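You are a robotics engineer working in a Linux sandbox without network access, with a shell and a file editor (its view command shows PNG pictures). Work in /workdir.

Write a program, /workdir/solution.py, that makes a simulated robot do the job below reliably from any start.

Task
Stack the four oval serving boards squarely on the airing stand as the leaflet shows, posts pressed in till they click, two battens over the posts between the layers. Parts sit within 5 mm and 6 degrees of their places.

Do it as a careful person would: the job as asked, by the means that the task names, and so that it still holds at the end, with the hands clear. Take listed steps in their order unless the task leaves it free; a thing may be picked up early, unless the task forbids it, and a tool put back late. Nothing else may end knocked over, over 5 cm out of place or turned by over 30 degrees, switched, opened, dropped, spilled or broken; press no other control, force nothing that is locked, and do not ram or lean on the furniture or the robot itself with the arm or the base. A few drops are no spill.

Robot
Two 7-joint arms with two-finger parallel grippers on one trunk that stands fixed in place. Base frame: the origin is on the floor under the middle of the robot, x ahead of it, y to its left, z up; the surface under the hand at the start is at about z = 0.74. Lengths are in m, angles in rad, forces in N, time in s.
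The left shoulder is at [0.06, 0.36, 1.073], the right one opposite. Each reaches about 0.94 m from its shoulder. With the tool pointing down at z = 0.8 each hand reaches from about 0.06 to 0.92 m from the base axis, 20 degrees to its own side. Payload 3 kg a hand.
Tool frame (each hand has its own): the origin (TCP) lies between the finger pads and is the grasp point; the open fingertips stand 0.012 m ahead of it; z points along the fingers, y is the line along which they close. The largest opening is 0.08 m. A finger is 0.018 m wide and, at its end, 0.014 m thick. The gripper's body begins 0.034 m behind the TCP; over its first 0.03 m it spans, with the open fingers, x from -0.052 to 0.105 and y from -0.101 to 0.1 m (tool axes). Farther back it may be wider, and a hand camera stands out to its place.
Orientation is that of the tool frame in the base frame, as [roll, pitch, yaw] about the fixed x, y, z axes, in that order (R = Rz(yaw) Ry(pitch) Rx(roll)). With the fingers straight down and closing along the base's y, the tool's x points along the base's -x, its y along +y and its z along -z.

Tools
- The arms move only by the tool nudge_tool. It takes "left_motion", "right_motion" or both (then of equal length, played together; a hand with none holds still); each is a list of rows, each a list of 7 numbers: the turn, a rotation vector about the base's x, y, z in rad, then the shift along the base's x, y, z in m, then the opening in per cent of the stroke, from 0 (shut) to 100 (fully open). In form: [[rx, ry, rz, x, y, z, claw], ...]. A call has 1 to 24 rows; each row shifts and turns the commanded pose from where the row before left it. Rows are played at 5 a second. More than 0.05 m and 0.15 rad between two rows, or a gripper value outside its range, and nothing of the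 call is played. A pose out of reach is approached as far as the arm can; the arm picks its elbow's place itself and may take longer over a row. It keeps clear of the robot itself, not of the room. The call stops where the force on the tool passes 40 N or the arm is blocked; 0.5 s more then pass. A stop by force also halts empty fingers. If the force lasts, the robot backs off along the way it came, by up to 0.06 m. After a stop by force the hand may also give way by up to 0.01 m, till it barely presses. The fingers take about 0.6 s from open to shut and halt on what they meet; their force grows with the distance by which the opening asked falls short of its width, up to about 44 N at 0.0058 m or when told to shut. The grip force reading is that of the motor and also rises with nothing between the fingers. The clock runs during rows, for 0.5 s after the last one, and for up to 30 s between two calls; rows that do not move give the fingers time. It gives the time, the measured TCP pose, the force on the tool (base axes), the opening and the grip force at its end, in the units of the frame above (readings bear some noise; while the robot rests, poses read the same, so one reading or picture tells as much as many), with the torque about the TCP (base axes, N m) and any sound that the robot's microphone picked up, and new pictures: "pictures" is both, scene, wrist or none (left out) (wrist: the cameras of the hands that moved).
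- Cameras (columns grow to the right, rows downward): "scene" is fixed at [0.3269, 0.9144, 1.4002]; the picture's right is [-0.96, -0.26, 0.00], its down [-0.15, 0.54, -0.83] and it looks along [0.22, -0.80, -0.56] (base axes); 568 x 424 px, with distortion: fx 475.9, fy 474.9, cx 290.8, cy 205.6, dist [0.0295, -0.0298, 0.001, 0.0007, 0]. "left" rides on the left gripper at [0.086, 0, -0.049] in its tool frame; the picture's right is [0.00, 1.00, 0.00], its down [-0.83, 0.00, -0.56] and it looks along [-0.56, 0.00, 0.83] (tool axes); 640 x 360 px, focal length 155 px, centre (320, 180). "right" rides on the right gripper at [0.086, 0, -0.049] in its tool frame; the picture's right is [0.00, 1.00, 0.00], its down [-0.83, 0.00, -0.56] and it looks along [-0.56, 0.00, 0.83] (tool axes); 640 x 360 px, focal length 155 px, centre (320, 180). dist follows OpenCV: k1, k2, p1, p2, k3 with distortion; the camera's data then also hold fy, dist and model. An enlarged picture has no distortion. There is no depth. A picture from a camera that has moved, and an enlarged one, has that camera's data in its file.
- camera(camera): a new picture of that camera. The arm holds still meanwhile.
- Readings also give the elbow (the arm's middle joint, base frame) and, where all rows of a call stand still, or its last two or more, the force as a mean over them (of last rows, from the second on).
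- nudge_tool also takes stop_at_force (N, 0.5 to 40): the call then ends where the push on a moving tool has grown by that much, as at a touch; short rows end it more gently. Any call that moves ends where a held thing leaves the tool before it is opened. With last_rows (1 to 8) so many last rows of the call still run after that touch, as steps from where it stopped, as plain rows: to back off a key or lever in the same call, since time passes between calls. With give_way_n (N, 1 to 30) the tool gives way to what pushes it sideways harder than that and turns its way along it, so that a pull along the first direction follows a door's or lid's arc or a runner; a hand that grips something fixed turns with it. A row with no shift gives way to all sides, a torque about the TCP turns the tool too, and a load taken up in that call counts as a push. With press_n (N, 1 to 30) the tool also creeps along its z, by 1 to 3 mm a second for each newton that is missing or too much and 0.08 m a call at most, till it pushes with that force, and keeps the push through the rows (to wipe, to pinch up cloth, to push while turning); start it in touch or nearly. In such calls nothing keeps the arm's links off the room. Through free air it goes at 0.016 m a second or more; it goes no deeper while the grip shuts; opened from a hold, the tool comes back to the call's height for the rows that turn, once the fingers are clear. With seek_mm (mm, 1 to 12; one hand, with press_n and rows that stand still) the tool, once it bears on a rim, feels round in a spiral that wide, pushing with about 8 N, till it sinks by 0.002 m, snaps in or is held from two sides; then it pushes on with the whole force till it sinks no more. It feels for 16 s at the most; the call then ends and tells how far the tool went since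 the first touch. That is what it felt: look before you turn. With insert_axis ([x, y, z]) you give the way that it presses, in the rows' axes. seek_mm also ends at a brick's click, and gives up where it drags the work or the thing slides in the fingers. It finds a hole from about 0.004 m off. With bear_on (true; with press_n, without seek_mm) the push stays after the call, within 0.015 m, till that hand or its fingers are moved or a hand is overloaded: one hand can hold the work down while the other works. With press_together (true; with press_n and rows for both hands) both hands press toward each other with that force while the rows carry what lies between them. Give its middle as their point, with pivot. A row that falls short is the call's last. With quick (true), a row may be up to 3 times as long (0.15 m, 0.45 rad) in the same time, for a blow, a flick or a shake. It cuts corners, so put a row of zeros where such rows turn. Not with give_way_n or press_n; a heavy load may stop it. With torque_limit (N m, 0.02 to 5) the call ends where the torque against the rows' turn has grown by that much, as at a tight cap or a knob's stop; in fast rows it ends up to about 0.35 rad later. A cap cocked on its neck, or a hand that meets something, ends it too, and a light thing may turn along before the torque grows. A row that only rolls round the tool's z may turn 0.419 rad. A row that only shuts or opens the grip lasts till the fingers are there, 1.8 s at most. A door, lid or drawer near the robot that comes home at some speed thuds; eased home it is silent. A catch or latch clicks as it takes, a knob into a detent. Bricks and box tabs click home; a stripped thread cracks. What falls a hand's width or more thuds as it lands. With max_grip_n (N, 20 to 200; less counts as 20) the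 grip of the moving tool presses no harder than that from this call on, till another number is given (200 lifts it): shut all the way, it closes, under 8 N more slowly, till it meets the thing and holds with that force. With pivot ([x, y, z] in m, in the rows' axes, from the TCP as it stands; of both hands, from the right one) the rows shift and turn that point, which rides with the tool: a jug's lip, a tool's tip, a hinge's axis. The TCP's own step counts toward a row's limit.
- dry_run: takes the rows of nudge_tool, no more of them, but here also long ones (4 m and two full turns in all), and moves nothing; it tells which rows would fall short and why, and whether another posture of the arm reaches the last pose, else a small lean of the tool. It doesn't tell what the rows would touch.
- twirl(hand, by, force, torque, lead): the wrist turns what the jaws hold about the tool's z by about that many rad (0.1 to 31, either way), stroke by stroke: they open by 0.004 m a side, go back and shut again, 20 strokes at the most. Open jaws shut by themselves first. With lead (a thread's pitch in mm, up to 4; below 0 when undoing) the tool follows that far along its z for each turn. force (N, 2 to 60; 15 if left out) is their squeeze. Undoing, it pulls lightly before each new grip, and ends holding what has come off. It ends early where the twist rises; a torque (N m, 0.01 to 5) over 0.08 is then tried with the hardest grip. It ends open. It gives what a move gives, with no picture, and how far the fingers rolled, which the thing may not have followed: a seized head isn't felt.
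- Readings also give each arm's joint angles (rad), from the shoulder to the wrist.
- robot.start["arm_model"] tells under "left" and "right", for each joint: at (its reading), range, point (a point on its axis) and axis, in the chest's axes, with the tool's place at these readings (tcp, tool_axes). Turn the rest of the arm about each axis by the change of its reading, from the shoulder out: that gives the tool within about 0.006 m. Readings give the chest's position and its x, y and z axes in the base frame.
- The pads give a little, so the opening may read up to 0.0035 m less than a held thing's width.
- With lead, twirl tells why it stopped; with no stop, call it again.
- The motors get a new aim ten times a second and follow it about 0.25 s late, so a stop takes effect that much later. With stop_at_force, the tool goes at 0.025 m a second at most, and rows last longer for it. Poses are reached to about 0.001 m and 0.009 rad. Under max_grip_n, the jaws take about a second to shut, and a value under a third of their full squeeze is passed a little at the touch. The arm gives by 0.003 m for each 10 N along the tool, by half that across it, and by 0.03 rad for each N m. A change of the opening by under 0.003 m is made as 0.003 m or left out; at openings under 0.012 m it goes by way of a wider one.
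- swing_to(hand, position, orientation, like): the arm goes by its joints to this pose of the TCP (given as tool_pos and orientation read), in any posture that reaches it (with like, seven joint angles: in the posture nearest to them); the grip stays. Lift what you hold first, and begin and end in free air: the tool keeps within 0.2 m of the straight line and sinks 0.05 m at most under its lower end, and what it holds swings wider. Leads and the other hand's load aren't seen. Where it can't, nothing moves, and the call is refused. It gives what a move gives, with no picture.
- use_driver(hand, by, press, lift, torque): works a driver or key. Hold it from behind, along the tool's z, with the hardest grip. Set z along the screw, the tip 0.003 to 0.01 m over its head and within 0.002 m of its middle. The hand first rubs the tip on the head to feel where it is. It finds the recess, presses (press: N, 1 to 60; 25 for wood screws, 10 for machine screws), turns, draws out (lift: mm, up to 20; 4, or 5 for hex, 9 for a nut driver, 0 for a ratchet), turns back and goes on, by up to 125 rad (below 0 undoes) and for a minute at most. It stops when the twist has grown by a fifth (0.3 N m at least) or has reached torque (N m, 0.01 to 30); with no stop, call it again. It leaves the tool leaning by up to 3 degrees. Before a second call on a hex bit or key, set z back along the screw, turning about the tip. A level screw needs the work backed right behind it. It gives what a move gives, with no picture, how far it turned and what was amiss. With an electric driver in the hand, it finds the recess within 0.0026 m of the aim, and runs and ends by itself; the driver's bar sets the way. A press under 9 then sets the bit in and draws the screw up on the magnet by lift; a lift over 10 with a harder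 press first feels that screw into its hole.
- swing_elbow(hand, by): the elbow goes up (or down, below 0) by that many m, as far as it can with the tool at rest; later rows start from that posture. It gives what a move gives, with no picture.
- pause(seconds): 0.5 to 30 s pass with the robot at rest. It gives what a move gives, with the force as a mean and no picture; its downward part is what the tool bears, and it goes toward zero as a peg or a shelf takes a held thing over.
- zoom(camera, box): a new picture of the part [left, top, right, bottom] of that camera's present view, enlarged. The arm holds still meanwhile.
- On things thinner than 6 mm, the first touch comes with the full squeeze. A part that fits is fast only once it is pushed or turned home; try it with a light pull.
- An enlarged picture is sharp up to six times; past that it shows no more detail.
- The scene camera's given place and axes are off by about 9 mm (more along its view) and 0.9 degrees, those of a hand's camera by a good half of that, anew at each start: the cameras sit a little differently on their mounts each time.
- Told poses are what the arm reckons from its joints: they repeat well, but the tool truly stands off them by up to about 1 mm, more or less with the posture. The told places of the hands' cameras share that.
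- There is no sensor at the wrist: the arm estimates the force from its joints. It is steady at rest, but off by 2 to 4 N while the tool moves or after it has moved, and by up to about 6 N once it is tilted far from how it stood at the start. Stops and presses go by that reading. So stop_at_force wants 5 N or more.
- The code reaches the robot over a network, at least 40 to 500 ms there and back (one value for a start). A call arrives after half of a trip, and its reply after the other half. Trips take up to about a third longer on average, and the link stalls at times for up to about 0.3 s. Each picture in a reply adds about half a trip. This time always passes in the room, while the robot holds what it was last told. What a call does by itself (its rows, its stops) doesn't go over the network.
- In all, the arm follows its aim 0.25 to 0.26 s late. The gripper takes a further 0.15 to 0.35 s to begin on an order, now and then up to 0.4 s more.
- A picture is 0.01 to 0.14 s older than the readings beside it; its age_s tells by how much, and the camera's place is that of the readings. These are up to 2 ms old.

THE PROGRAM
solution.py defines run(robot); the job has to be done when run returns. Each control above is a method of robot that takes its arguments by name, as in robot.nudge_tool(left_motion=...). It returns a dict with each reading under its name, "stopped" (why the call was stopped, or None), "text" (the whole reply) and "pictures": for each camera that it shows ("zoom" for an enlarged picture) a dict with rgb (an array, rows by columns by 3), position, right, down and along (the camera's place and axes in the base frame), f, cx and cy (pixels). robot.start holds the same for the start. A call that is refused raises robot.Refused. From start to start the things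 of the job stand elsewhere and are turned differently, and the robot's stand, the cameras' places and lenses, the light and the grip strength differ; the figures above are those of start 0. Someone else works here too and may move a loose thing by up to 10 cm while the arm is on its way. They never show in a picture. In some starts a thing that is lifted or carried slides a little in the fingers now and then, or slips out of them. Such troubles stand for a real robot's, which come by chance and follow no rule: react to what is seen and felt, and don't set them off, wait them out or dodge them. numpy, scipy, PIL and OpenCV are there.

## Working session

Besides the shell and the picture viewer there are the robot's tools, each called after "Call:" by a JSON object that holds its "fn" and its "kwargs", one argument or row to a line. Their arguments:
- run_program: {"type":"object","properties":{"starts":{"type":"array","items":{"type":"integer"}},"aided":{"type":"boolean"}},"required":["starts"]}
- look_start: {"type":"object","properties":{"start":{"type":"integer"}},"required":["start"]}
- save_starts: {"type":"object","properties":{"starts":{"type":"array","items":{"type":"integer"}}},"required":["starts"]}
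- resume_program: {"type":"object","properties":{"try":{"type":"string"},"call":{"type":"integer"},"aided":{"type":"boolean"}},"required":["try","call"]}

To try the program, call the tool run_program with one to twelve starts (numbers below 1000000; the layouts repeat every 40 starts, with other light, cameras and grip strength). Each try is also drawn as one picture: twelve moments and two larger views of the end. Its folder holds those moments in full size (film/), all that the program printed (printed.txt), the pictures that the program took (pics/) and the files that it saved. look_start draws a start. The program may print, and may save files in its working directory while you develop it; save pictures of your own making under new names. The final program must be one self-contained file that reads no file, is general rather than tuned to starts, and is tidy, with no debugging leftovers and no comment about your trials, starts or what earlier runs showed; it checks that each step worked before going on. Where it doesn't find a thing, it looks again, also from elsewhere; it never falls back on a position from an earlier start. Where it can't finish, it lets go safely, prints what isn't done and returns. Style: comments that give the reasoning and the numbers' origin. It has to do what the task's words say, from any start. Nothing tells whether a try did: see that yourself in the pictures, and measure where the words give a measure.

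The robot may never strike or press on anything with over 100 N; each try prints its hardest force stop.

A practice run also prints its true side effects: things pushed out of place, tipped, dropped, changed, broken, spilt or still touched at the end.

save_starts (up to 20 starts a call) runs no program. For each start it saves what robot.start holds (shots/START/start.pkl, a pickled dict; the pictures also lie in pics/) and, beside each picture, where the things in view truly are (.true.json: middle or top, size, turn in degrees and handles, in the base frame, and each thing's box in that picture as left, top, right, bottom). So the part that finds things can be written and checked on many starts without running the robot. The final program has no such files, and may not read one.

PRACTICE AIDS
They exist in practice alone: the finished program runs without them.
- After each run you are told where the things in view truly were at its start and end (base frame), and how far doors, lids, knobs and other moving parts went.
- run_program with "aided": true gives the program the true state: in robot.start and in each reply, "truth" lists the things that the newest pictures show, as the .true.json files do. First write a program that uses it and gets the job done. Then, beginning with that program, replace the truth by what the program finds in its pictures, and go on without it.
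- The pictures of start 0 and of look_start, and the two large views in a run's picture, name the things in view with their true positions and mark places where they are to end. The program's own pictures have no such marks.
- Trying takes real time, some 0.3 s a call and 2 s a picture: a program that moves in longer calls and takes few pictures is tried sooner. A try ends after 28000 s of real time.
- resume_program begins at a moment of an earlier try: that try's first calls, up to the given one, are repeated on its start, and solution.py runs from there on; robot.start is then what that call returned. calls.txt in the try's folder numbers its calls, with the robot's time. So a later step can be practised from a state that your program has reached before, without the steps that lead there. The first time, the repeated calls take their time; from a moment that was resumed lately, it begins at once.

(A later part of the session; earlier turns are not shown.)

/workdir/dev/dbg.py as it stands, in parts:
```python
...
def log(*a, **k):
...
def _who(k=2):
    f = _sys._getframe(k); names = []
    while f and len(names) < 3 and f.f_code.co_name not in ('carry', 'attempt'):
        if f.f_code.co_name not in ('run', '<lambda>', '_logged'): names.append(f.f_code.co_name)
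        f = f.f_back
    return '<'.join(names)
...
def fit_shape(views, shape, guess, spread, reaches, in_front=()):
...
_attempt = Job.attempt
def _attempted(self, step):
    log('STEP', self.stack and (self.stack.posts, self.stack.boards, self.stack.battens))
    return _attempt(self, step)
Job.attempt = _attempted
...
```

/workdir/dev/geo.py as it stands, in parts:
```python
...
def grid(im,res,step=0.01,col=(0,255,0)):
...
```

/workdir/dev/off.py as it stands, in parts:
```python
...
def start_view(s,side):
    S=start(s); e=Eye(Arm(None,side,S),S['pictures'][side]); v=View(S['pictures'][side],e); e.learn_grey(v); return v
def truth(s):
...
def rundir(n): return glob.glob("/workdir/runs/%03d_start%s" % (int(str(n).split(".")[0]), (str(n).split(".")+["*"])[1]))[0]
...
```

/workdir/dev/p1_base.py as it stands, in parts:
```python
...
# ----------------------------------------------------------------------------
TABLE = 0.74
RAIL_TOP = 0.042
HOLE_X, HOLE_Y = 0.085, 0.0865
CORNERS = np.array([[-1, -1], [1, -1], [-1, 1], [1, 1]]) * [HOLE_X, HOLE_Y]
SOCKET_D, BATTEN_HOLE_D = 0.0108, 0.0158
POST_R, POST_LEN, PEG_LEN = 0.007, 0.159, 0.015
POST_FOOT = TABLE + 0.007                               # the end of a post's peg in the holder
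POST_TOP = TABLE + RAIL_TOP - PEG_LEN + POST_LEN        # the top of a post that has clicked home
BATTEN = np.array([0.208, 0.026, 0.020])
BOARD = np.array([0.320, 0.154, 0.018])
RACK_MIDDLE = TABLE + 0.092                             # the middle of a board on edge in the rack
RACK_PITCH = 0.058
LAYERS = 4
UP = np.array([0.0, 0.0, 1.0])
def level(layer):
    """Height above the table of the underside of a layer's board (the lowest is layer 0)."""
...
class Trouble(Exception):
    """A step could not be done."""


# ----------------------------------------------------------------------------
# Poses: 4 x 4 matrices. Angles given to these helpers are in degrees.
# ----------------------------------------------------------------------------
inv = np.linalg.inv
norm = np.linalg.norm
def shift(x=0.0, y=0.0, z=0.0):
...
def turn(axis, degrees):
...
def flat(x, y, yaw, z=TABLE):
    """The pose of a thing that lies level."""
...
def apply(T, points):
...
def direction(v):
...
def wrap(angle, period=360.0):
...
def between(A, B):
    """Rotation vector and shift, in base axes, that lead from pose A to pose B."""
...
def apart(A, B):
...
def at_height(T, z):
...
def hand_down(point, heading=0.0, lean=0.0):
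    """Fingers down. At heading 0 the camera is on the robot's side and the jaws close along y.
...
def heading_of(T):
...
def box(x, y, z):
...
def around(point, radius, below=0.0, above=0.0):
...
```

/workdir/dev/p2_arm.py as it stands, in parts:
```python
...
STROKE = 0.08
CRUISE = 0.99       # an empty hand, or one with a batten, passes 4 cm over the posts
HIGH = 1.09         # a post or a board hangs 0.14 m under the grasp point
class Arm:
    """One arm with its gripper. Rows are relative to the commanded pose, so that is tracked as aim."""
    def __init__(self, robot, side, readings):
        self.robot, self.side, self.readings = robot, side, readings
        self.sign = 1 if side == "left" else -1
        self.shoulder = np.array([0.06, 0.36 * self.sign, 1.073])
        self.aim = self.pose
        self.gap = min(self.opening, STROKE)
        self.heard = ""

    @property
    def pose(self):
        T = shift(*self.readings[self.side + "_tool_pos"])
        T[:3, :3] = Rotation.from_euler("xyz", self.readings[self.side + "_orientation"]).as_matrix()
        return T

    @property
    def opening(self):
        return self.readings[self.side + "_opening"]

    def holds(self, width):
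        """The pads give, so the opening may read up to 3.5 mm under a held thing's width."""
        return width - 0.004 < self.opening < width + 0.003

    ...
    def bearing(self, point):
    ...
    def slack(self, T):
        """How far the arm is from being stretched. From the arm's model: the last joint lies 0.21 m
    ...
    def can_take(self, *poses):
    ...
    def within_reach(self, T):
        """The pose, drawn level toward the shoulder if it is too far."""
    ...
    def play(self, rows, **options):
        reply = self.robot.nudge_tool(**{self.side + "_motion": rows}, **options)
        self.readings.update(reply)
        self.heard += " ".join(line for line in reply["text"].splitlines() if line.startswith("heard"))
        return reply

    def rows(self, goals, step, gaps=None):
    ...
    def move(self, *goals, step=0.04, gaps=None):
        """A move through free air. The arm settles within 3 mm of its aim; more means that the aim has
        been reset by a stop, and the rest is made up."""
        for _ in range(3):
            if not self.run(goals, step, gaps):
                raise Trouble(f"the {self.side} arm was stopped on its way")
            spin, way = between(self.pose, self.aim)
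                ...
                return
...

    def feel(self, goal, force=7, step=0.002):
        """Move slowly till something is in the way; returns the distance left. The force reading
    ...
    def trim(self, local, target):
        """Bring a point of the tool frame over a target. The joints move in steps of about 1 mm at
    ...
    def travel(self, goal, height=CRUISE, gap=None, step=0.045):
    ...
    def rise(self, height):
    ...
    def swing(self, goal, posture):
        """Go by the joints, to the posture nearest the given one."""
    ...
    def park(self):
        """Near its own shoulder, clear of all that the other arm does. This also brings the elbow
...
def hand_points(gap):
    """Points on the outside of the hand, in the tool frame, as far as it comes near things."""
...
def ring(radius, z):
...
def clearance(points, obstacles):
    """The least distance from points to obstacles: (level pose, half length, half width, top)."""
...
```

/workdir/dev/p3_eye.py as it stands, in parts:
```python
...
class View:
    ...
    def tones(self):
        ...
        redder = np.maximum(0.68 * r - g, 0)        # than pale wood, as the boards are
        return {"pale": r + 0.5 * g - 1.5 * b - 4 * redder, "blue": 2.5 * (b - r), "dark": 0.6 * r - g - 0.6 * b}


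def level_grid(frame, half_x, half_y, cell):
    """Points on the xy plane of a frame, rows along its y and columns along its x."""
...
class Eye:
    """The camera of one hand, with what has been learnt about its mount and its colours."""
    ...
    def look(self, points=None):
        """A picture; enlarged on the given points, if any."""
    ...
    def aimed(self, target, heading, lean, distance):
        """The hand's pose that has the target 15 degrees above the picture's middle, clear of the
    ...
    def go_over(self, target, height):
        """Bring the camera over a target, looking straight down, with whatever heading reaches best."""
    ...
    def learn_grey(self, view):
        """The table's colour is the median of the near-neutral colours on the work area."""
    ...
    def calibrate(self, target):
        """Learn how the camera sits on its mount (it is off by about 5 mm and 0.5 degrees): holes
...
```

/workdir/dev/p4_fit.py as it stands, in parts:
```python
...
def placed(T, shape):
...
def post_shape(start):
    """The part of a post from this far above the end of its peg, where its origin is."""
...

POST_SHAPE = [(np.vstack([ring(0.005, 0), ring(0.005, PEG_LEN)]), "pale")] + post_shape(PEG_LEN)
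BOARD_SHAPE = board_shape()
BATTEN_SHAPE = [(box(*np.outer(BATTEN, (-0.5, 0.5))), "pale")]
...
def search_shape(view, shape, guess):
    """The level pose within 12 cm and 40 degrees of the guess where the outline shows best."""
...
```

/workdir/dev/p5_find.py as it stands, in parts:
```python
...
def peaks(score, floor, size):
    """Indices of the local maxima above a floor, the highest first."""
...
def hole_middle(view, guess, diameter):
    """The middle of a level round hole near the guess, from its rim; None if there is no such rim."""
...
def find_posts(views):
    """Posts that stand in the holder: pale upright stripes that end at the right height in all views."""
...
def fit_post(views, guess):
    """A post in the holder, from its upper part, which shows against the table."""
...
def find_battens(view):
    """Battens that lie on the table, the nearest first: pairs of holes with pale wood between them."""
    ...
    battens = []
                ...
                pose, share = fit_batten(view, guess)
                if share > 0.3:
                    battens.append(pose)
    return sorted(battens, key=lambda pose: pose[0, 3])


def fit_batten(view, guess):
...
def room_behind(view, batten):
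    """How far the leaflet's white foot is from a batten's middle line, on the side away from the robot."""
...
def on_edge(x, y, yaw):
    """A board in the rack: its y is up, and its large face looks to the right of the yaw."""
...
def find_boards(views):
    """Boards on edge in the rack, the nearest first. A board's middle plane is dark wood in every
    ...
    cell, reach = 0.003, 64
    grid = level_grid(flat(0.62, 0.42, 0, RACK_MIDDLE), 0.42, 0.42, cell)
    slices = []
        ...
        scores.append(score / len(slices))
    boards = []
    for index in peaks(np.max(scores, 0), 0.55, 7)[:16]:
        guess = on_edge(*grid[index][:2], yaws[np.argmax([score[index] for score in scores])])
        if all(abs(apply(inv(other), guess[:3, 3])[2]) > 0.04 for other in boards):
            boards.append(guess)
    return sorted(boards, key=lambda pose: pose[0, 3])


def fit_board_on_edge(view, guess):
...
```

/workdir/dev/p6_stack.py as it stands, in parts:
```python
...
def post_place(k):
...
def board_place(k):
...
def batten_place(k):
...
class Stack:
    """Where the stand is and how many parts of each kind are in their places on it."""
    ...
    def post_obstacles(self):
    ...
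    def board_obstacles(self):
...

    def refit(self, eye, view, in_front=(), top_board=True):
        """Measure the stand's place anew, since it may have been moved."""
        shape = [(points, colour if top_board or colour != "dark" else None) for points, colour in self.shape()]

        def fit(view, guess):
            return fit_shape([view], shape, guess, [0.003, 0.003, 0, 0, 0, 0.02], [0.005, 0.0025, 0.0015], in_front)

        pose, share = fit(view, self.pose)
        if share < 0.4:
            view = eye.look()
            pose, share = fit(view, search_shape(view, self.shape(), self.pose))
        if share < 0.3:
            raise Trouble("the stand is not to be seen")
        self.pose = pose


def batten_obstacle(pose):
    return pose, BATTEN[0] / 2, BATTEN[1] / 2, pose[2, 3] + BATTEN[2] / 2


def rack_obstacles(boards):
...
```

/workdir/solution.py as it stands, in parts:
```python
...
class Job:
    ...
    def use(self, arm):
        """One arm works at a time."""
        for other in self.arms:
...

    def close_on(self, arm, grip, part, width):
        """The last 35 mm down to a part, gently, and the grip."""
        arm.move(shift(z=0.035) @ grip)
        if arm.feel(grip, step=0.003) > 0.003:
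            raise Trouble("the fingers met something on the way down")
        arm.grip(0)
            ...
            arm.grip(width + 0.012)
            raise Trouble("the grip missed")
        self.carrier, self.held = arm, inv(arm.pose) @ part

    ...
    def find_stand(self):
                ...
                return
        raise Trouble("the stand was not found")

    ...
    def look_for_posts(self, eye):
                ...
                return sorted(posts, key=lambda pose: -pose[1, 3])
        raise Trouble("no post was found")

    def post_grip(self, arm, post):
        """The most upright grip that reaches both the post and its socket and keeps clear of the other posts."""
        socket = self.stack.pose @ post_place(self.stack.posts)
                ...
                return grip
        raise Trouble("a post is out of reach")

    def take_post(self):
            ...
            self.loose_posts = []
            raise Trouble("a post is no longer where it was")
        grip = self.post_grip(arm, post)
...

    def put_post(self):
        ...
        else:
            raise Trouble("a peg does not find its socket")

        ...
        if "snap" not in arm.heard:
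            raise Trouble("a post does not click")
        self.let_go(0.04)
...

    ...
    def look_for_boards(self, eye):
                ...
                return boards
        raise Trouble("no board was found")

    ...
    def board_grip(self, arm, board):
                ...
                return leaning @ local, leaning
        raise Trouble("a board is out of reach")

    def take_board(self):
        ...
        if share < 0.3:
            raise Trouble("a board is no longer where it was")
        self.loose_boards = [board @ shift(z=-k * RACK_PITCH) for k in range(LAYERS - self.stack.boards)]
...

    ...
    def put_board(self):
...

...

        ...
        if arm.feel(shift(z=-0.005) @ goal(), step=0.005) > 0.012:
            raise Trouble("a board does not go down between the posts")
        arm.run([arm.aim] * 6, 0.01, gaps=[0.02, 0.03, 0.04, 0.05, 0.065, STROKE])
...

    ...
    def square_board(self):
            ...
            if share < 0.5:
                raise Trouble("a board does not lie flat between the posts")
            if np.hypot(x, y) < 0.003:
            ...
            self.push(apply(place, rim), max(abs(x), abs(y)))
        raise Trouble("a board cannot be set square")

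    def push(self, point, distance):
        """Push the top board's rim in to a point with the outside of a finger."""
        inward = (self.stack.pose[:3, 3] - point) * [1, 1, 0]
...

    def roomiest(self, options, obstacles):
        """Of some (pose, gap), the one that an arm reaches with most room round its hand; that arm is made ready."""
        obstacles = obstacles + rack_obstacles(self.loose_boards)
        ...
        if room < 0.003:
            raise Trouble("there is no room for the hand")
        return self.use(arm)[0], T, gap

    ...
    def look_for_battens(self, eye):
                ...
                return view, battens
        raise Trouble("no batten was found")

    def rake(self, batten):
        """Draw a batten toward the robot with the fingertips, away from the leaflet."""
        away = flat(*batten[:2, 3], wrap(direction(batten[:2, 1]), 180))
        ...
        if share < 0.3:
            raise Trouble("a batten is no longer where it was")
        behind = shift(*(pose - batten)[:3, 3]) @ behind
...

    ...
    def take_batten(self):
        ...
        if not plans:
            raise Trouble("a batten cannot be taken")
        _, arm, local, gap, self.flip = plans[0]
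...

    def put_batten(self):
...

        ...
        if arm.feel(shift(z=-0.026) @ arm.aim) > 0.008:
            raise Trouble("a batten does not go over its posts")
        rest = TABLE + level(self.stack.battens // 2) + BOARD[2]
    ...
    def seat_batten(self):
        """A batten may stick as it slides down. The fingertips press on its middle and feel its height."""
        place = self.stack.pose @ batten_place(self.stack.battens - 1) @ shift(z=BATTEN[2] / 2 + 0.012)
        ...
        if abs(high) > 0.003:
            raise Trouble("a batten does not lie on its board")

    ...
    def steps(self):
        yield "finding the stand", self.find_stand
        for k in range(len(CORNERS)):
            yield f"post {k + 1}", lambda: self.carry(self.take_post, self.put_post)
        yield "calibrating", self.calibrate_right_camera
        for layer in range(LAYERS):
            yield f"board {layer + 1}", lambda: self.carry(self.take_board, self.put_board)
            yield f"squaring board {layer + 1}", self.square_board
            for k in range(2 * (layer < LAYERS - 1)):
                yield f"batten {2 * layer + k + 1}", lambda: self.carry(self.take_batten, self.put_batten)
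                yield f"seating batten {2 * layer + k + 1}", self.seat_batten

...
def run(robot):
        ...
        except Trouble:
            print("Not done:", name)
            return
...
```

View /tmp/a.png

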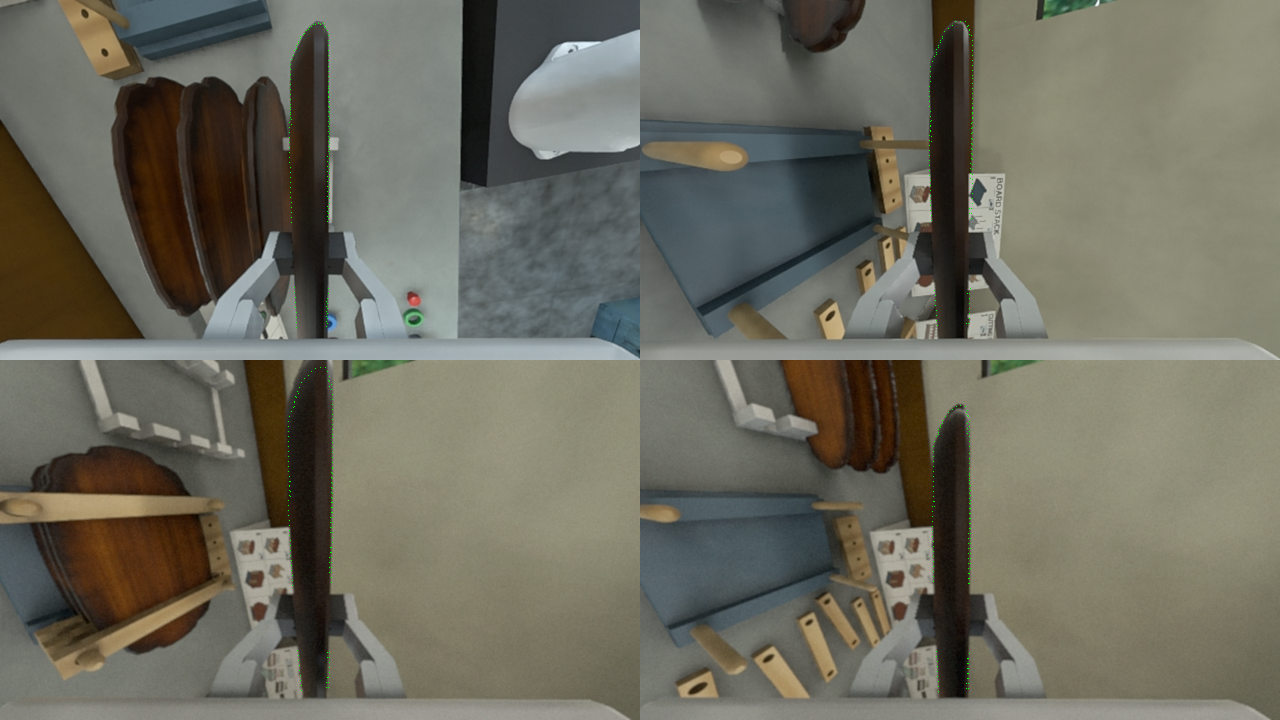

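```bash
cd /workdir && cp -r dev dev_ctx3 && python3 - <<'E'
import re
def sub(f,a,b):
    s=open(f).read(); assert s.count(a)==1,(f,a,s.count(a)); open(f,'w').write(s.replace(a,b))
sub('dev/p1_base.py','''    """A step could not be done."""
''','''    """A step could not be done."""


class BadGrip(Trouble):
    """The part no longer lies in the fingers as it was taken; it has to be put back and taken anew."""
''')
sub('dev/p2_arm.py','''    def holds(self, width):''','''    @property
    def joints(self):
        return list(self.readings[self.side + "_joint angles"])

    def holds(self, width):''')
sub('dev/p2_arm.py','''        reply = self.robot.nudge_tool(**{self.side + "_motion": rows}, **options)
''','''        try:
            reply = self.robot.nudge_tool(**{self.side + "_motion": rows}, **options)
        except self.robot.Refused:
            raise Trouble(f"the {self.side} arm refuses a move") from None
''')
sub('dev/p2_arm.py','''        """A move through free air. The arm settles within 3 mm of its aim; more means that the aim has
        been reset by a stop, and the rest is made up."""
        for _ in range(3):
            if not self.run(goals, step, gaps):
''','''        """A move through free air, where the force reads under 10 N even with a board in the hand. The
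        arm settles within 3 mm of its aim; more means that a stop has reset the aim, and is made up."""
        for _ in range(3):
            if not self.run(goals, step, gaps) or norm(self.readings[self.side + "_ft_force"]) > 14:
''')
sub('dev/p3_eye.py','''        return {"pale": r + 0.5 * g - 1.5 * b - 4 * redder, "blue": 2.5 * (b - r), "dark": 0.6 * r - g - 0.6 * b}
''','''        pale = r + 0.5 * g - 1.5 * b - 4 * redder
        return {"pale": pale, "blue": 2.5 * (b - r), "dark": 0.6 * r - g - 0.6 * b,
                "peg": np.maximum(pale, 0)}         # blind to the edge between a black socket and its blue rail
''')
sub('dev/p4_fit.py','''POST_SHAPE = [(np.vstack([ring(0.005, 0), ring(0.005, PEG_LEN)]), "pale")] + post_shape(PEG_LEN)''',
'''POST_SHAPE = [(np.vstack([ring(0.005, 0), ring(0.005, PEG_LEN)]), "peg"), (post_shape(PEG_LEN)[0][0], "peg")]''')
sub('dev/p5_find.py','''                if share > 0.3:
                    battens''','''                if share > 0.45:
                    battens''')
sub('dev/p5_find.py','grid = level_grid(flat(0.62, 0.42, 0, RACK_MIDDLE), 0.42, 0.42, cell)','grid = level_grid(flat(0.64, 0.42, 0, RACK_MIDDLE), 0.42, 0.42, cell)')
sub('dev/p5_find.py','''    boards = []
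    for index in peaks(np.max(scores, 0), 0.55, 7)[:16]:
        guess = on_edge(*grid[index][:2], yaws[np.argmax([score[index] for score in scores])])
        if all(abs(apply(inv(other), guess[:3, 3])[2]) > 0.04 for other in boards):
            boards.append(guess)
''','''    boards = []
    for index in peaks(np.max(scores, 0) * (grid[..., 0] > TABLE_EDGE + 0.03), 0.55, 7)[:16]:
        guess = on_edge(*grid[index][:2], yaws[np.argmax([score[index] for score in scores])])
        # The boards stand in one row, side by side with the one that shows best.
        offsets = [inv(other) @ guess for other in boards]
        if all(d[0, 0] > 0.98 and abs(d[0, 3]) < 0.08 and 0.04 < abs(d[2, 3]) < LAYERS * RACK_PITCH for d in offsets):
            boards.append(guess)
''')
sub('dev/p1_base.py','TABLE = 0.74\n','TABLE, TABLE_EDGE = 0.74, 0.3\n')
s=open('dev/p6_stack.py').read()
i=s.index('    def refit('); j=s.index('def batten_obstacle')
s=s[:i]+'''    def refit(self, eye, view, in_front=(), top_board=True):
        """Measure the stand's place anew, since it may have been moved. Under 30 per cent of the
        outline on an edge is what chance gives; the stand is then searched for in a whole picture."""
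        shape = [(points, colour if top_board or colour != "dark" else None) for points, colour in self.shape()]

        def fit(view, guess):
            spread = [0.003, 0.003, 0, 0, 0, 0.02]
            pose, share = fit_shape([view], shape, guess, spread, [0.006, 0.004, 0.003], in_front)
            return share, fit_shape([view], shape, pose, spread, [0.0015], in_front)[0]

        share, pose = fit(view, self.pose)
        if share < 0.4:
            view = eye.look()
            share, pose = max((share, pose), fit(view, search_shape(view, self.shape(), self.pose)), key=lambda f: f[0])
        if share < 0.3:
            raise Trouble("the stand is not to be seen")
        self.pose = pose


'''+s[j:]
open('dev/p6_stack.py','w').write(s)
E
cat > dev/p7_job.py <<'E'


# ----------------------------------------------------------------------------
# The job
# ----------------------------------------------------------------------------
POST_GRIP = 0.141                   # above the peg's end: the fingers take the top 30 mm, the palm clears the top
BATTEN_GRIP = [-0.045, 0, 0.009]    # so near one hole that the high end of the camera's stalk comes over its post
LAY_TILT = 22                       # leaves room for the lower finger to open
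LAY_YAW = 2.5                       # drawing that finger out turns the board by about this
TURNING = [0.55, 0.36, 1.17]        # where a board is turned flat, 12 cm over the rack and the posts
TRIES = 6
# Where a finger can push a laid board, in the board's quadrant, and the rim's outward direction there.
FLANKS = [([BOARD[0] / 2, 0], [1, 0]), ([0, BOARD[1] / 2], [0, 1])]
SHOULDERS = [([0.128, 0.0575], [0.35, 0.937])]


class Job:
    def __init__(self, robot):
        readings = dict(robot.start)
        self.left, self.right = self.arms = [Arm(robot, side, readings) for side in ("left", "right")]
        self.eyes = {arm: Eye(arm, readings["pictures"][arm.side]) for arm in self.arms}
        self.stack = self.working = None
        self.loose_posts, self.loose_boards = [], []
        self.cleared = []           # free places on the table: battens have been taken from them
        self.carrier = None         # the arm that holds a part
        self.held = self.source = self.width = None     # that part in the tool frame, where it lay, its width
        self.upright = None         # the hand's pose and joints before its board was turned flat
        self.flip = 0               # which way round the held batten is to lie

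    # Handling any part

    def use(self, arm):
        """One arm works at a time."""
        for other in self.arms:
            if other is not arm:
                other.park()
        self.working = arm
        return arm, self.eyes[arm]

    def close_on(self, arm, grip, part, width):
        """The last 35 mm down to a part, gently, and the grip."""
        arm.move(shift(z=0.035) @ grip)
        if arm.feel(grip, step=0.003) > 0.003:
            raise Trouble("the fingers met something on the way down")
        gap = arm.gap
        arm.grip(0)
        if not arm.holds(width):
            arm.grip(gap)
            raise Trouble("the grip missed")
        self.carrier, self.held, self.source, self.width = arm, inv(arm.pose) @ part, part, width

    def see_held(self, views, shape, spread, reaches):
        """Where the held part is now, and how far it has slid (m) and turned (degrees) about the grasp point."""
        arm = self.carrier
        if not arm.holds(self.width):
            raise Trouble("a part has slipped out")
        pivot = arm.pose @ self.held
        pivot[:3, 3] = arm.pose[:3, 3]
        local = inv(pivot) @ arm.pose @ self.held
        pose, share = fit_shape(views, placed(local, shape), pivot, spread, reaches)
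        if share < 0.4:
            raise BadGrip("a part is not to be seen in the fingers")
        spin, way = between(pivot, pose)
        return pose @ local, norm(way), np.degrees(norm(spin))

    def let_go(self, gap):
        self.carrier.grip(gap)
        self.carrier = self.upright = None

    def put_down(self, place):
        """Set the held part down at a place, as far as it goes, and take the hand away."""
        arm, goal = self.carrier, place @ inv(self.held)
        if self.upright:
            arm.move(at_height(arm.aim, TURNING[2]), step=0.02)
            arm.swing(*self.upright)
            self.upright = None
        if norm((goal - arm.aim)[:2, 3]) > 0.004:
            arm.travel(shift(z=0.075) @ goal, HIGH, step=0.03)
        arm.feel(shift(z=-0.002) @ goal)
        self.let_go(self.width + 0.012)
        arm.rise(CRUISE)

    def roomiest(self, options, obstacles):
        """Of some (pose, gap), the one that an arm reaches with most room round its hand; that arm is made ready."""
        obstacles = obstacles + rack_obstacles(self.loose_boards)
        rated = [(min(clearance(apply(T, hand_points(gap)), obstacles), 0.015), arm, T, gap)
                 for arm in sorted(self.arms, key=lambda arm: arm is not self.working) for T, gap in options
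                 if arm.can_take(T, at_height(T, CRUISE))]
        room, arm, T, gap = max(rated, key=lambda option: option[0], default=(0,) * 4)
        if room < 0.003:
            raise Trouble("there is no room for the hand")
        return self.use(arm)[0], T, gap

    # Getting to know the scene

    def find_stand(self):
        arm, eye = self.use(self.left)
        for y in (0.15, 0.0, 0.3):
            eye.go_over([0.6, y, TABLE], 0.4)
            view = eye.look()
            eye.learn_grey(view)
            pose = find_stand(view)
            if pose is not None:
                middle = apply(pose, [0, 0, RAIL_TOP])
                eye.calibrate(middle)
                eye.go_over(middle, 0.3)
                pose = find_stand(eye.look(around(middle, 0.17)))
            if pose is not None:
                # Of the two equal ways round, the one whose -y side the left hand comes to best.
                self.stack = Stack(pose @ turn("z", 180 * (abs(wrap(direction(pose[:, 1]) - 40)) > 90)))
                return
        raise Trouble("the stand was not found")

    def calibrate_right_camera(self):
        arm, eye = self.use(self.right)
        _, battens = self.look_for_battens(eye)
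        eye.calibrate(np.mean([apply(pose, [0, 0, BATTEN[2] / 2]) for pose in battens[:4]], 0))

    # Posts

    def look_for_posts(self, eye):
        for x, y in self.stack.pose[:2, 3] + [[0.08, 0], [0.02, 0.08], [0.02, -0.08]]:
            views = []
            for side in (-0.1, 0.1):
                eye.arm.travel(eye.arm.within_reach(hand_down([x, y + side, 1.03], 0, 25)))
                views.append(eye.look())
            posts = [pose for pose in find_posts(views) if clearance(pose[None, :3, 3], self.stack.obstacles()[:1]) > 0]
            if posts:
                return sorted(posts, key=lambda pose: -pose[1, 3])
        raise Trouble("no post was found")

    def post_grip(self, arm, post):
        """The most upright grip that reaches both the post and its socket and keeps clear of the other posts."""
        socket = self.stack.pose @ post_place(self.stack.posts)
        others = self.stack.post_obstacles() + [(pose, POST_R, POST_R, POST_FOOT + POST_LEN) for pose in self.loose_posts]
        for lean, by in product((15, 25, 35), (0, 15, -15, 30, -30, 50, -50)):
            grip, put = (hand_down(apply(T, [0, 0, POST_GRIP]), arm.bearing(T[:3, 3]) + a, lean)
                         for T, a in ((post, by), (socket, 0)))
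            if (arm.can_take(grip, shift(z=0.06) @ grip, shift(z=0.05) @ put)
                    and clearance(apply(grip, hand_points(0.03)), others) > 0.005):
                return grip
        raise Trouble("a post is out of reach")

    def take_post(self):
        arm, eye = self.use(self.left)
        post, *self.loose_posts = self.loose_posts or self.look_for_posts(eye)
        arm.travel(shift(z=0.06) @ self.post_grip(arm, post), gap=0.03)
        post, share = fit_post([eye.look(around(post[:3, 3], 0.025, above=POST_LEN))], post)
        if share < 0.4:
            raise Trouble("a post is no longer where it was")
        grip = self.post_grip(arm, post)
        self.close_on(arm, grip, flat(*post[:2, 3], heading_of(grip), POST_FOOT), 2 * POST_R)
        # The jaws close further once a post has slid to its tapered top; its peg is then still in the holder.
        full = arm.opening
        arm.move(shift(z=0.026) @ grip, step=0.01)
        if arm.opening < full - 0.0007:
            raise BadGrip("a post has slid in the fingers")

    def put_post(self):
        arm, eye = self.use(self.left)

        def socket():
            return apply(self.stack.pose, [*CORNERS[self.stack.posts], RAIL_TOP])

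        def over(back, up):
            return flat(*hole[:2], arm.bearing(hole), hole[2] + up) @ shift(x=back) @ inv(self.held)

        def see_peg():
            """The peg stands on the rail, so its height is known and a picture tells the rest."""
            self.held = inv(arm.pose) @ at_height(arm.pose @ self.held, hole[2])
            views = [eye.look(), eye.look(around(hole, 0.02, above=0.02))]
            pose, *_ = self.see_held(views, POST_SHAPE, [0.002, 0.001, 0, 0.01, 0.05, 0], [0.012, 0.005, 0.002, 0.001])
            self.held = inv(arm.pose) @ pose
            return views[1]

        hole = socket()
        arm.travel(arm.within_reach(at_height(over(0, 0), HIGH)), HIGH)
        self.stack.refit(eye, eye.look(around(self.stack.middle(), 0.15)), placed(arm.pose @ self.held, POST_SHAPE))
        hole = socket()

        # Set the peg on the rail just behind its socket. That tells how far the post may have slid,
        # and the two show in one picture, so the camera's errors cancel.
        arm.travel(over(0.012, 0.035), HIGH)
        if not arm.feel(over(0.012, -0.02), force=6):
            raise Trouble("the peg does not meet the rail")
        hole = hole_middle(see_peg(), hole, SOCKET_D)
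        if hole is None:
            raise Trouble("the socket is not to be seen")
        for _ in range(6):
            arm.move(shift(z=0.005) @ arm.aim, step=0.01)
            arm.move(over(0, 0.004), step=0.01)
            arm.trim(self.held[:3, 3], hole + 0.003 * UP)
            arm.feel(shift(z=-0.01) @ arm.aim, force=6)
            if (arm.pose @ self.held)[2, 3] < hole[2] - 0.004:
                break
            see_peg()
        else:
            raise Trouble("a peg does not find its socket")

        # A push fit takes up to 25 N. The way allows for a post that gives in the fingers till its
        # top meets the palm (34 mm), and for the arm's own give of 3 mm for each 10 N.
        arm.heard = ""
        for force in (30, 38):
            if "snap" not in arm.heard:
                arm.run([at_height(arm.aim, POST_TOP - 0.044)], 0.002, stop_at_force=force)
        if "snap" not in arm.heard:
            raise Trouble("a post does not click")
        self.let_go(0.04)
        self.stack.posts += 1
        arm.move(at_height(arm.aim, CRUISE))

    # Boards

    def look_for_boards(self, eye):
        for y in self.stack.pose[1, 3] + np.array([0.36, 0.28, 0.44]):
            views = []
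            for x in (0.56, 0.72):
                eye.go_over([x, y, RACK_MIDDLE], 0.36)
                views.append(eye.look())
            boards = find_boards(views)
            if boards:
                return boards
        raise Trouble("no board was found")

    def board_end(self):
        """Which way the hand leans along the board. The wrist lays a board only with the fingers well
        off the arm's own plane; a stand that is turned far to the left takes the mirrored grip."""
        return -1 if direction(self.stack.pose[:, 1]) > 45 else 1

    def board_grip(self, arm, board):
        """The hand's pose and the board's once it is gripped: 28 mm off the middle, so that the camera's
        stalk passes outside a post. A far board is leant a little toward the robot, as the rack allows."""
        end = self.board_end()
        local = inv(board) @ hand_down(apply(board, [0.028 * end, 0.06, 0]), direction(-end * board[:, 0]), -20 if end > 0 else -25)
        for tip in (0, 3, 6, 9):
            leaning = board @ shift(y=-BOARD[1] / 2) @ turn("x", tip) @ shift(y=BOARD[1] / 2)
            if arm.slack(shift(z=0.075) @ leaning @ local) > 0.004:
                return leaning @ local, leaning
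        raise Trouble("a board is out of reach")

    def check_board(self, most_slid, most_turned):
        """The camera sees the held board edge on: that shows a slide, but not well enough to allow for it."""
        _, slid, turned = self.see_held([self.eyes[self.left].look()], BOARD_SHAPE, [0.002, 0.008, 0.001, 0.005, 0.005, 0.15],
                                        [0.012, 0.012, 0.008, 0.005, 0.0025, 0.0015])
        if slid > most_slid or turned > most_turned:
            raise BadGrip("a board has slid in the fingers")

    def take_board(self):
        arm, eye = self.use(self.left)
        board = (self.loose_boards or self.look_for_boards(eye))[0]
        heading = heading_of(self.board_grip(arm, board)[0])
        arm.travel(arm.within_reach(eye.aimed(board[:3, 3], heading, -19, 0.26)), gap=0.036)
        board, share = fit_board_on_edge(eye.look(), board)
        if share < 0.3:
            raise Trouble("a board is no longer where it was")
        self.loose_boards = [board @ shift(z=-k * RACK_PITCH) for k in range(1, LAYERS - self.stack.boards)]
        grip, board = self.board_grip(arm, board)
        arm.move(shift(z=0.075) @ grip)
        self.close_on(arm, grip, board, BOARD[2])
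        arm.move(shift(z=0.075) @ grip, step=0.015)
        self.check_board(0.005, 4)

    def put_board(self):
        arm, eye = self.use(self.left)
        # The far edge comes down on the support, the near one stays raised. The large face looks
        # at the robot in the rack; a turn of the forearm brings it up.
        goal = (self.stack.pose @ turn("z", -LAY_YAW * self.board_end()) @ shift(0, 0.06, level(self.stack.boards))
                @ turn("x", -LAY_TILT) @ shift(0, -0.06, BOARD[2] / 2) @ turn("z", 180) @ inv(self.held))
        if not self.upright:
            arm.rise(HIGH)
            arm.move(shift(*(TURNING - arm.aim[:3, 3])) @ arm.aim, step=0.03)
            upright = arm.aim, arm.joints
            arm.swing(at_height(goal, TURNING[2]), [0.6, -0.1, 0, 2.2, -1.7, 0.9, 0.6 if self.board_end() > 0 else -2.4])
            self.upright = upright
        arm.move(at_height(goal, TURNING[2]))
        self.check_board(0.008, 6)      # the play between the posts
        arm.move(at_height(goal, 1.02), step=0.02)
        if arm.feel(shift(z=-0.005) @ goal, step=0.004) > 0.012:
            raise BadGrip("a board does not go down between the posts")
        # The board sinks with the lower finger as the jaws open slowly, and slides off it as the hand draws back.
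        arm.run([arm.aim] * 6, 0.01, gaps=[0.02, 0.03, 0.04, 0.05, 0.065, STROKE])
        self.carrier = self.upright = None
        self.stack.boards += 1
        back = -arm.aim[:3, 2] * [1, 1, 0] / np.cos(np.radians(LAY_TILT))
        arm.feel(shift(*0.04 * back) @ arm.aim, force=10, step=0.004)
        out = shift(*0.03 * back + 0.015 * UP) @ arm.aim
        arm.move(out, step=0.01)
        arm.move(at_height(out, 1.12))
        arm.park()

    def see_top_board(self):
        """The top board's place, and how it lies off that."""
        arm, eye = self.use(self.left)
        eye.go_over(self.stack.middle(), 0.27)
        view = eye.look(around(self.stack.middle(), 0.19))
        self.stack.refit(eye, view, top_board=False)
        place = self.stack.pose @ board_place(self.stack.boards - 1)
        pose, share = fit_shape([view], BOARD_SHAPE, place, [0.01, 0.01, 0.001, 0.005, 0.005, 0.05],
                                [0.03, 0.02, 0.01, 0.005, 0.002], placed(self.stack.pose, self.stack.shape()[-4:]))
        if share < 0.5:
            raise Trouble("a board does not lie flat between the posts")
        return place, inv(place) @ pose

    def square_board(self):
        """Push the top board by its rim till it is well within 5 mm and 6 degrees. What a push leaves
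        over is the difference between the arm's and the camera's idea of a place; the next allows for it."""
        bias, pushed = np.zeros(3), None
        for count in range(9):
            place, off = self.see_top_board()
            miss, yaw = norm(off[:2, 3]), abs(direction(off[:, 0]))
            if miss < (0.002 if count < 4 else 0.003) and yaw < (3 if count < 4 else 4):
                return

            def excess(spot):
                return (apply(off, spot[0]) - spot[0]) @ spot[1]

            if pushed is not None:
                bias += np.clip(excess(pushed), -0.003, 0.003) * pushed[1]
            point, out = spot = max(((np.array([*np.multiply(point, signs), 0.008]), np.array([*np.multiply(out, signs), 0]))
                                     for point, out in (SHOULDERS if yaw > 3 else FLANKS)
                                     for signs in product((1, -1), repeat=2)), key=excess)
            pushed = None if yaw > 3 else spot
            self.push(apply(place, point - bias), -place[:3, :3] @ out, excess(spot) + norm(bias))
        raise Trouble("a board cannot be set square")

    def push(self, point, inward, distance):
        """Push the top board's rim in to a point with the outside of a finger."""
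        options = []
        for (by, gap), lean in product(((0, 0), (180, 0), (90, 0), (-90, 0), (90, STROKE), (-90, STROKE)), (0, -20, 20)):
            T = hand_down(point, direction(inward) + by, lean)
            tips = apply(T, box((-0.009, 0.009), (-gap / 2 - 0.014, gap / 2 + 0.014), (0, 0.012)))
            options.append((shift(*-inward * ((tips - point) @ inward).max()) @ T, gap))
        arm, goal, gap = self.roomiest(options, self.stack.post_obstacles())
        start = shift(*-(distance + 0.006) * inward) @ goal
        arm.travel(shift(z=0.035) @ start, gap=gap)
        if arm.feel(start, step=0.003) < 0.003:
            arm.feel(goal, force=12)
            arm.move(start, step=0.01)
        arm.rise(CRUISE)

    # Battens

    def look_for_battens(self, eye):
        for x, y in [0, self.stack.pose[1, 3]] + np.array([[0.62, -0.27], [0.5, -0.35], [0.7, -0.35], [0.5, -0.15]]):
            eye.go_over([x, y, TABLE], 0.4)
            view = eye.look(around([x, y, TABLE], 0.27))
            eye.learn_grey(view)
            battens = find_battens(view)
            if battens:
                return view, battens
        raise Trouble("no batten was found")

    def next_batten(self):
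        """The nearest batten and the others. The gripper's body reaches 0.1 m over a batten's side,
        where the leaflet leans away from it, so it needs 76 mm to the leaflet's foot."""
        view, (batten, *others) = self.look_for_battens(self.use(self.right)[1])
        if room_behind(view, batten) < 0.076:
            self.rake(batten)
            view, (batten, *others) = self.look_for_battens(self.use(self.right)[1])
        return batten, others

    def look_again(self, arm, batten):
        pose, share = fit_batten(self.eyes[arm].look(), batten)
        if share < 0.4 or apart(pose, batten) > 0.004:
            raise Trouble("a batten is no longer where it was")
        return pose

    def rake(self, batten):
        """Draw a batten toward the robot with the fingertips, away from the leaflet."""
        away = flat(*batten[:2, 3], wrap(direction(batten[:2, 1]), 180))
        arm, behind, gap = self.roomiest([(away @ hand_down([0.0255, 0, 0.0215], 0, lean), 0.04) for lean in (12, 20, 28)],
                                         self.stack.obstacles())
        arm.travel(shift(z=0.06) @ behind, gap=gap)
        behind = shift(*(self.look_again(arm, batten) - batten)[:3, 3]) @ behind
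        arm.move(shift(z=0.03) @ behind)
        if arm.feel(behind, step=0.003) < 0.006:
            arm.feel(shift(*-0.058 * away[:3, 0]) @ arm.aim, force=10, step=0.005)
        arm.rise(CRUISE)

    def room_at(self, batten, local, others):
        """The room round a hand at a batten on the table, and the gap that gives most. Other things, up to
        0.18 m tall, may stand 3 cm beyond the batten's right end."""
        beyond = batten @ shift(x=0.184 * np.sign(-batten[1, 0]))
        obstacles = self.stack.obstacles() + [batten_obstacle(pose) for pose in others] + [(beyond, 0.05, 0.1, TABLE + 0.18)]
        return max((min(clearance(apply(batten @ local, hand_points(gap)), obstacles), (gap - BATTEN[1]) / 2), gap)
                   for gap in (0.03, 0.034, 0.04))

    def batten_plans(self, batten, others, goal):
        """Ways to carry a batten to a goal, as (arm, hand in the batten's frame, gap, turn at the goal). Best
        are those with room, then those that lean the camera up, since they go lowest on the posts."""
        plans = []
        for end, lean in product((0, 180), (-20, 0, 15)):
            local = turn("z", end) @ hand_down(BATTEN_GRIP, 0, lean)
            room, gap = self.room_at(batten, local, others)
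            for arm, flip in product(self.arms, (0, 180)):
                here, there = batten @ local, goal @ turn("z", flip) @ local
                if room > 0.001 and arm.can_take(here, shift(z=0.1) @ here, there, at_height(there, CRUISE)):
                    plans.append((-min(room, 0.005) + abs(lean + 20) * 2e-5, (arm, local, gap, flip)))
        return [plan for _, plan in sorted(plans, key=lambda rated: rated[0])]

    def take_batten(self):
        place = self.stack.pose @ batten_place(self.stack.battens)
        batten, others = self.next_batten()
        if not self.batten_plans(batten, others, place):
            self.bring_nearer(batten, others, place)
            batten, others = self.next_batten()
        plans = self.batten_plans(batten, others, place)
        if not plans:
            raise Trouble("a batten cannot be taken")
        self.lift_batten(batten, *plans[0])

    def bring_nearer(self, batten, others, place):
        """No arm reaches both the batten and its place: lay it where an earlier one lay."""
        for spot in self.cleared:
            free = clearance(batten_points(spot), self.stack.obstacles() + [batten_obstacle(pose) for pose in others]) > 0.01
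            if free and self.batten_plans(spot, others, place):
                for arm, local, gap, flip in self.batten_plans(batten, others, spot):
                    if self.room_at(spot @ turn("z", flip), local, others)[0] > 0.006:
                        self.lift_batten(batten, arm, local, gap, flip)
                        self.put_down(spot @ turn("z", flip))
                        return

    def see_batten(self):
        view = self.eyes[self.carrier].look()
        pose, _, turned = self.see_held([view], BATTEN_SHAPE, [0.003, 0.0005, 0.003, 0.003, 0.08, 0.004],
                                        [0.015, 0.01, 0.005, 0.0025, 0.0015])
        self.held = inv(self.carrier.pose) @ pose
        if turned > 8:
            raise BadGrip("a batten has slid in the fingers")
        return view

    def lift_batten(self, batten, arm, local, gap, flip):
        self.use(arm)
        arm.travel(shift(z=0.06) @ batten @ local, gap=gap)
        batten = self.look_again(arm, batten)
        self.close_on(arm, batten @ local, batten, BATTEN[1])
        self.flip = flip
        # Its end may lie under the boards' overhang; it is then drawn out lengthwise first.
        for slide in (0, 0.01, -0.01, 0.02, -0.02, 0.03, -0.03):
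            if clearance(batten_points(batten @ shift(x=slide)), self.stack.board_obstacles()) > 0.004:
                break
        self.source = batten @ shift(x=slide)
        out = shift(*slide * batten[:3, 0] + 0.006 * UP) @ arm.aim
        arm.move(shift(z=0.006) @ arm.aim, out, shift(z=0.06) @ out, step=0.01)
        self.see_batten()
        self.cleared.append(self.source)

    def put_batten(self):
        arm, eye = self.use(self.carrier)

        def at(underside):
            place = self.stack.pose @ batten_place(self.stack.battens) @ turn("z", self.flip)
            return at_height(place, underside + BATTEN[2] / 2) @ inv(self.held)

        # Halfway between the rail and the stand's middle the camera sees both the batten and the stack.
        inward = self.stack.middle() - at(POST_TOP)[:3, 3]
        arm.travel(arm.within_reach(shift(*0.5 * inward[:2]) @ at(POST_TOP + 0.06)))
        view = self.see_batten()
        self.stack.refit(eye, view, placed(arm.pose @ self.held, BATTEN_SHAPE))
        arm.move(at(POST_TOP + 0.03), at(POST_TOP + 0.008), step=0.02)
        arm.trim(self.held[:3, 3], (at(POST_TOP + 0.006) @ self.held)[:3, 3])
        if arm.feel(shift(z=-0.028) @ arm.aim) > 0.008:
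            raise Trouble("a batten does not go over its posts")
        # Down to the board, or as far as the hand clears the posts' tops; it slides the rest.
        rest = TABLE + level(self.stack.battens // 2) + BOARD[2]
        obstacles = self.stack.post_obstacles() + rack_obstacles(self.loose_boards)
        low = next((z for z in np.arange(rest + 0.001, POST_TOP - 0.022, 0.002)
                    if clearance(apply(at(z), hand_points(0.04)), obstacles) > 0.004), POST_TOP - 0.022)
        arm.feel(at_height(arm.aim, at(low)[2, 3]), force=15, step=0.005)
        self.let_go(0.04)
        self.stack.battens += 1
        arm.move(at_height(arm.aim, CRUISE), step=0.03)

    def seat_batten(self):
        """A batten may stick as it slides down. The fingertips press on its middle and feel its height."""
        place = self.stack.pose @ batten_place(self.stack.battens - 1) @ shift(z=BATTEN[2] / 2 + 0.012)
        options = [(place @ hand_down([0, 0, 0], by, lean), 0) for lean in (0, 15) for by in (45, -45, 135, -135)]
        arm, touch, gap = self.roomiest(options, self.stack.post_obstacles())
        arm.travel(at_height(touch, CRUISE), gap=gap)
        arm.move(at_height(touch, min(touch[2, 3] + 0.06, POST_TOP + 0.02)))
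        arm.feel(shift(z=-0.008) @ touch, force=10, step=0.003)
        high = arm.pose[2, 3] - touch[2, 3]
        arm.rise(CRUISE)
        if abs(high) > 0.003:
            raise Trouble("a batten does not lie on its board")

    # The whole

    def steps(self):
        """The leaflet's order."""
        yield "finding the stand", self.find_stand
        for k in range(len(CORNERS)):
            yield f"post {k + 1}", self.carrying(self.take_post, self.put_post)
        yield "finding the battens", self.calibrate_right_camera
        for layer in range(LAYERS):
            yield f"board {layer + 1}", self.carrying(self.take_board, self.put_board)
            yield f"squaring board {layer + 1}", self.square_board
            for k in range(2 * (layer < LAYERS - 1)):
                yield f"batten {2 * layer + k + 1}", self.carrying(self.take_batten, self.put_batten)
                yield f"seating batten {2 * layer + k + 1}", self.seat_batten

    def carrying(self, take, put):
        """A step that can be tried again from wherever it broke off."""
        def counts():
            return self.stack.posts, self.stack.boards, self.stack.battens

        def step():
            if counts() == before:
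                if self.carrier is None:
                    take()
                put()

        before = self.stack and counts()
        return step

    def recover(self, put_back):
        """Back to a state that a step can start from: the hands up, and a part either held well or not at all."""
        if self.carrier:
            self.carrier.grip(0)
            if not self.carrier.holds(self.width):
                self.carrier = self.upright = None
            elif put_back:
                self.put_down(self.source)
        for arm in self.arms:
            if arm.pose[2, 3] < CRUISE - 0.005:
                arm.feel(at_height(arm.pose, CRUISE), force=15, step=0.01)
            if arm is not self.carrier:
                arm.park()

    def attempt(self, name, step):
        """Tells whether the step was done."""
        trouble = None
        for _ in range(TRIES):
            try:
                if trouble:
                    self.recover(put_back=isinstance(trouble, BadGrip))
                    self.forget(step)
                step()
                return True
            except Trouble as error:
                trouble = error
                print(f"{name}: {trouble}")
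        return False

    def forget(self, step):
        """After a trouble, the part that is wanted next is looked for afresh."""
        if self.carrier is None:
            self.loose_posts = []
            if self.stack and self.stack.battens == 2 * self.stack.boards:
                self.loose_boards = []


def run(robot):
    job = Job(robot)
    steps = job.steps()
    for name, step in steps:
        if not job.attempt(name, step):
            print("Not done:", ", ".join([name] + [later for later, _ in steps]))
            break
    job.attempt("clearing the hands", lambda: job.recover(put_back=True))
E
python3 - <<'E'
f='/workdir/dev/p6_stack.py'
s=open(f).read()
s=s.replace('''def batten_obstacle(pose):''','''def batten_points(pose):
    return apply(pose, box(np.linspace(-1, 1, 27), (-1, 0, 1), (0,)) * BATTEN / 2)


def batten_obstacle(pose):''')
open(f,'w').write(s)
f='/workdir/dev/dbg.py'
s=open(f).read()
s=s.replace('''def _attempted(self, step):
    log('STEP', self.stack and (self.stack.posts, self.stack.boards, self.stack.battens))
    return _attempt(self, step)''','''def _attempted(self, name, step):
    log('STEP', name)
    return _attempt(self, name, step)''')
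s=s.replace("not in ('carry', 'attempt')","not in ('step', 'attempt')")
open(f,'w').write(s)
E
cat > /tmp/t2.py <<'E'
exec(open('/workdir/dev/off.py').read())
for run in ('16.10','16.15','16.19','16.28','16.8','15.0'):
    L=open(rundir(run)+'/log.txt').read().split('\n')
    ks=[int(l.split()[1]) for l in L if 'LOOK' in l and 'look_for_boards' in l][:2]
    b=find_boards([view(run,k) for k in ks])
    T=truth(int(run.split('.')[1]))['oval serving board']
    print(run,[(p[:2,3].round(3).tolist(),round(direction(p[:,0]))) for p in b],'| true',T[0]['centre'][:2],T[0]['yaw'])
E
python3 /tmp/t2.py
```

```text
16.10 [([0.694, 0.432], -110), ([0.751, 0.414], -110), ([0.79, 0.396], -112), ([0.853, 0.366], -110)] | true [0.689, 0.431] -110.0
16.15 [([0.508, 0.447], -96), ([0.568, 0.45], -94), ([0.628, 0.447], -94), ([0.682, 0.432], -96)] | true [0.507, 0.453] -95.0
16.19 [([0.7, 0.441], -92), ([0.757, 0.429], -94), ([0.805, 0.429], -92), ([0.871, 0.432], -92)] | true [0.698, 0.438] -93.0
16.28 [([0.565, 0.585], -108), ([0.622, 0.567], -108), ([0.673, 0.546], -108), ([0.73, 0.534], -108)] | true [0.564, 0.587] -108.0
16.8 [([0.697, 0.507], -104), ([0.754, 0.501], -102), ([0.799, 0.486], -104), ([0.865, 0.468], -104)] | true [0.695, 0.511] -104.0
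15.0 [([0.496, 0.399], -104), ([0.553, 0.399], -102), ([0.613, 0.396], -102), ([0.667, 0.387], -102)] | true [0.496, 0.423] -101.0
```

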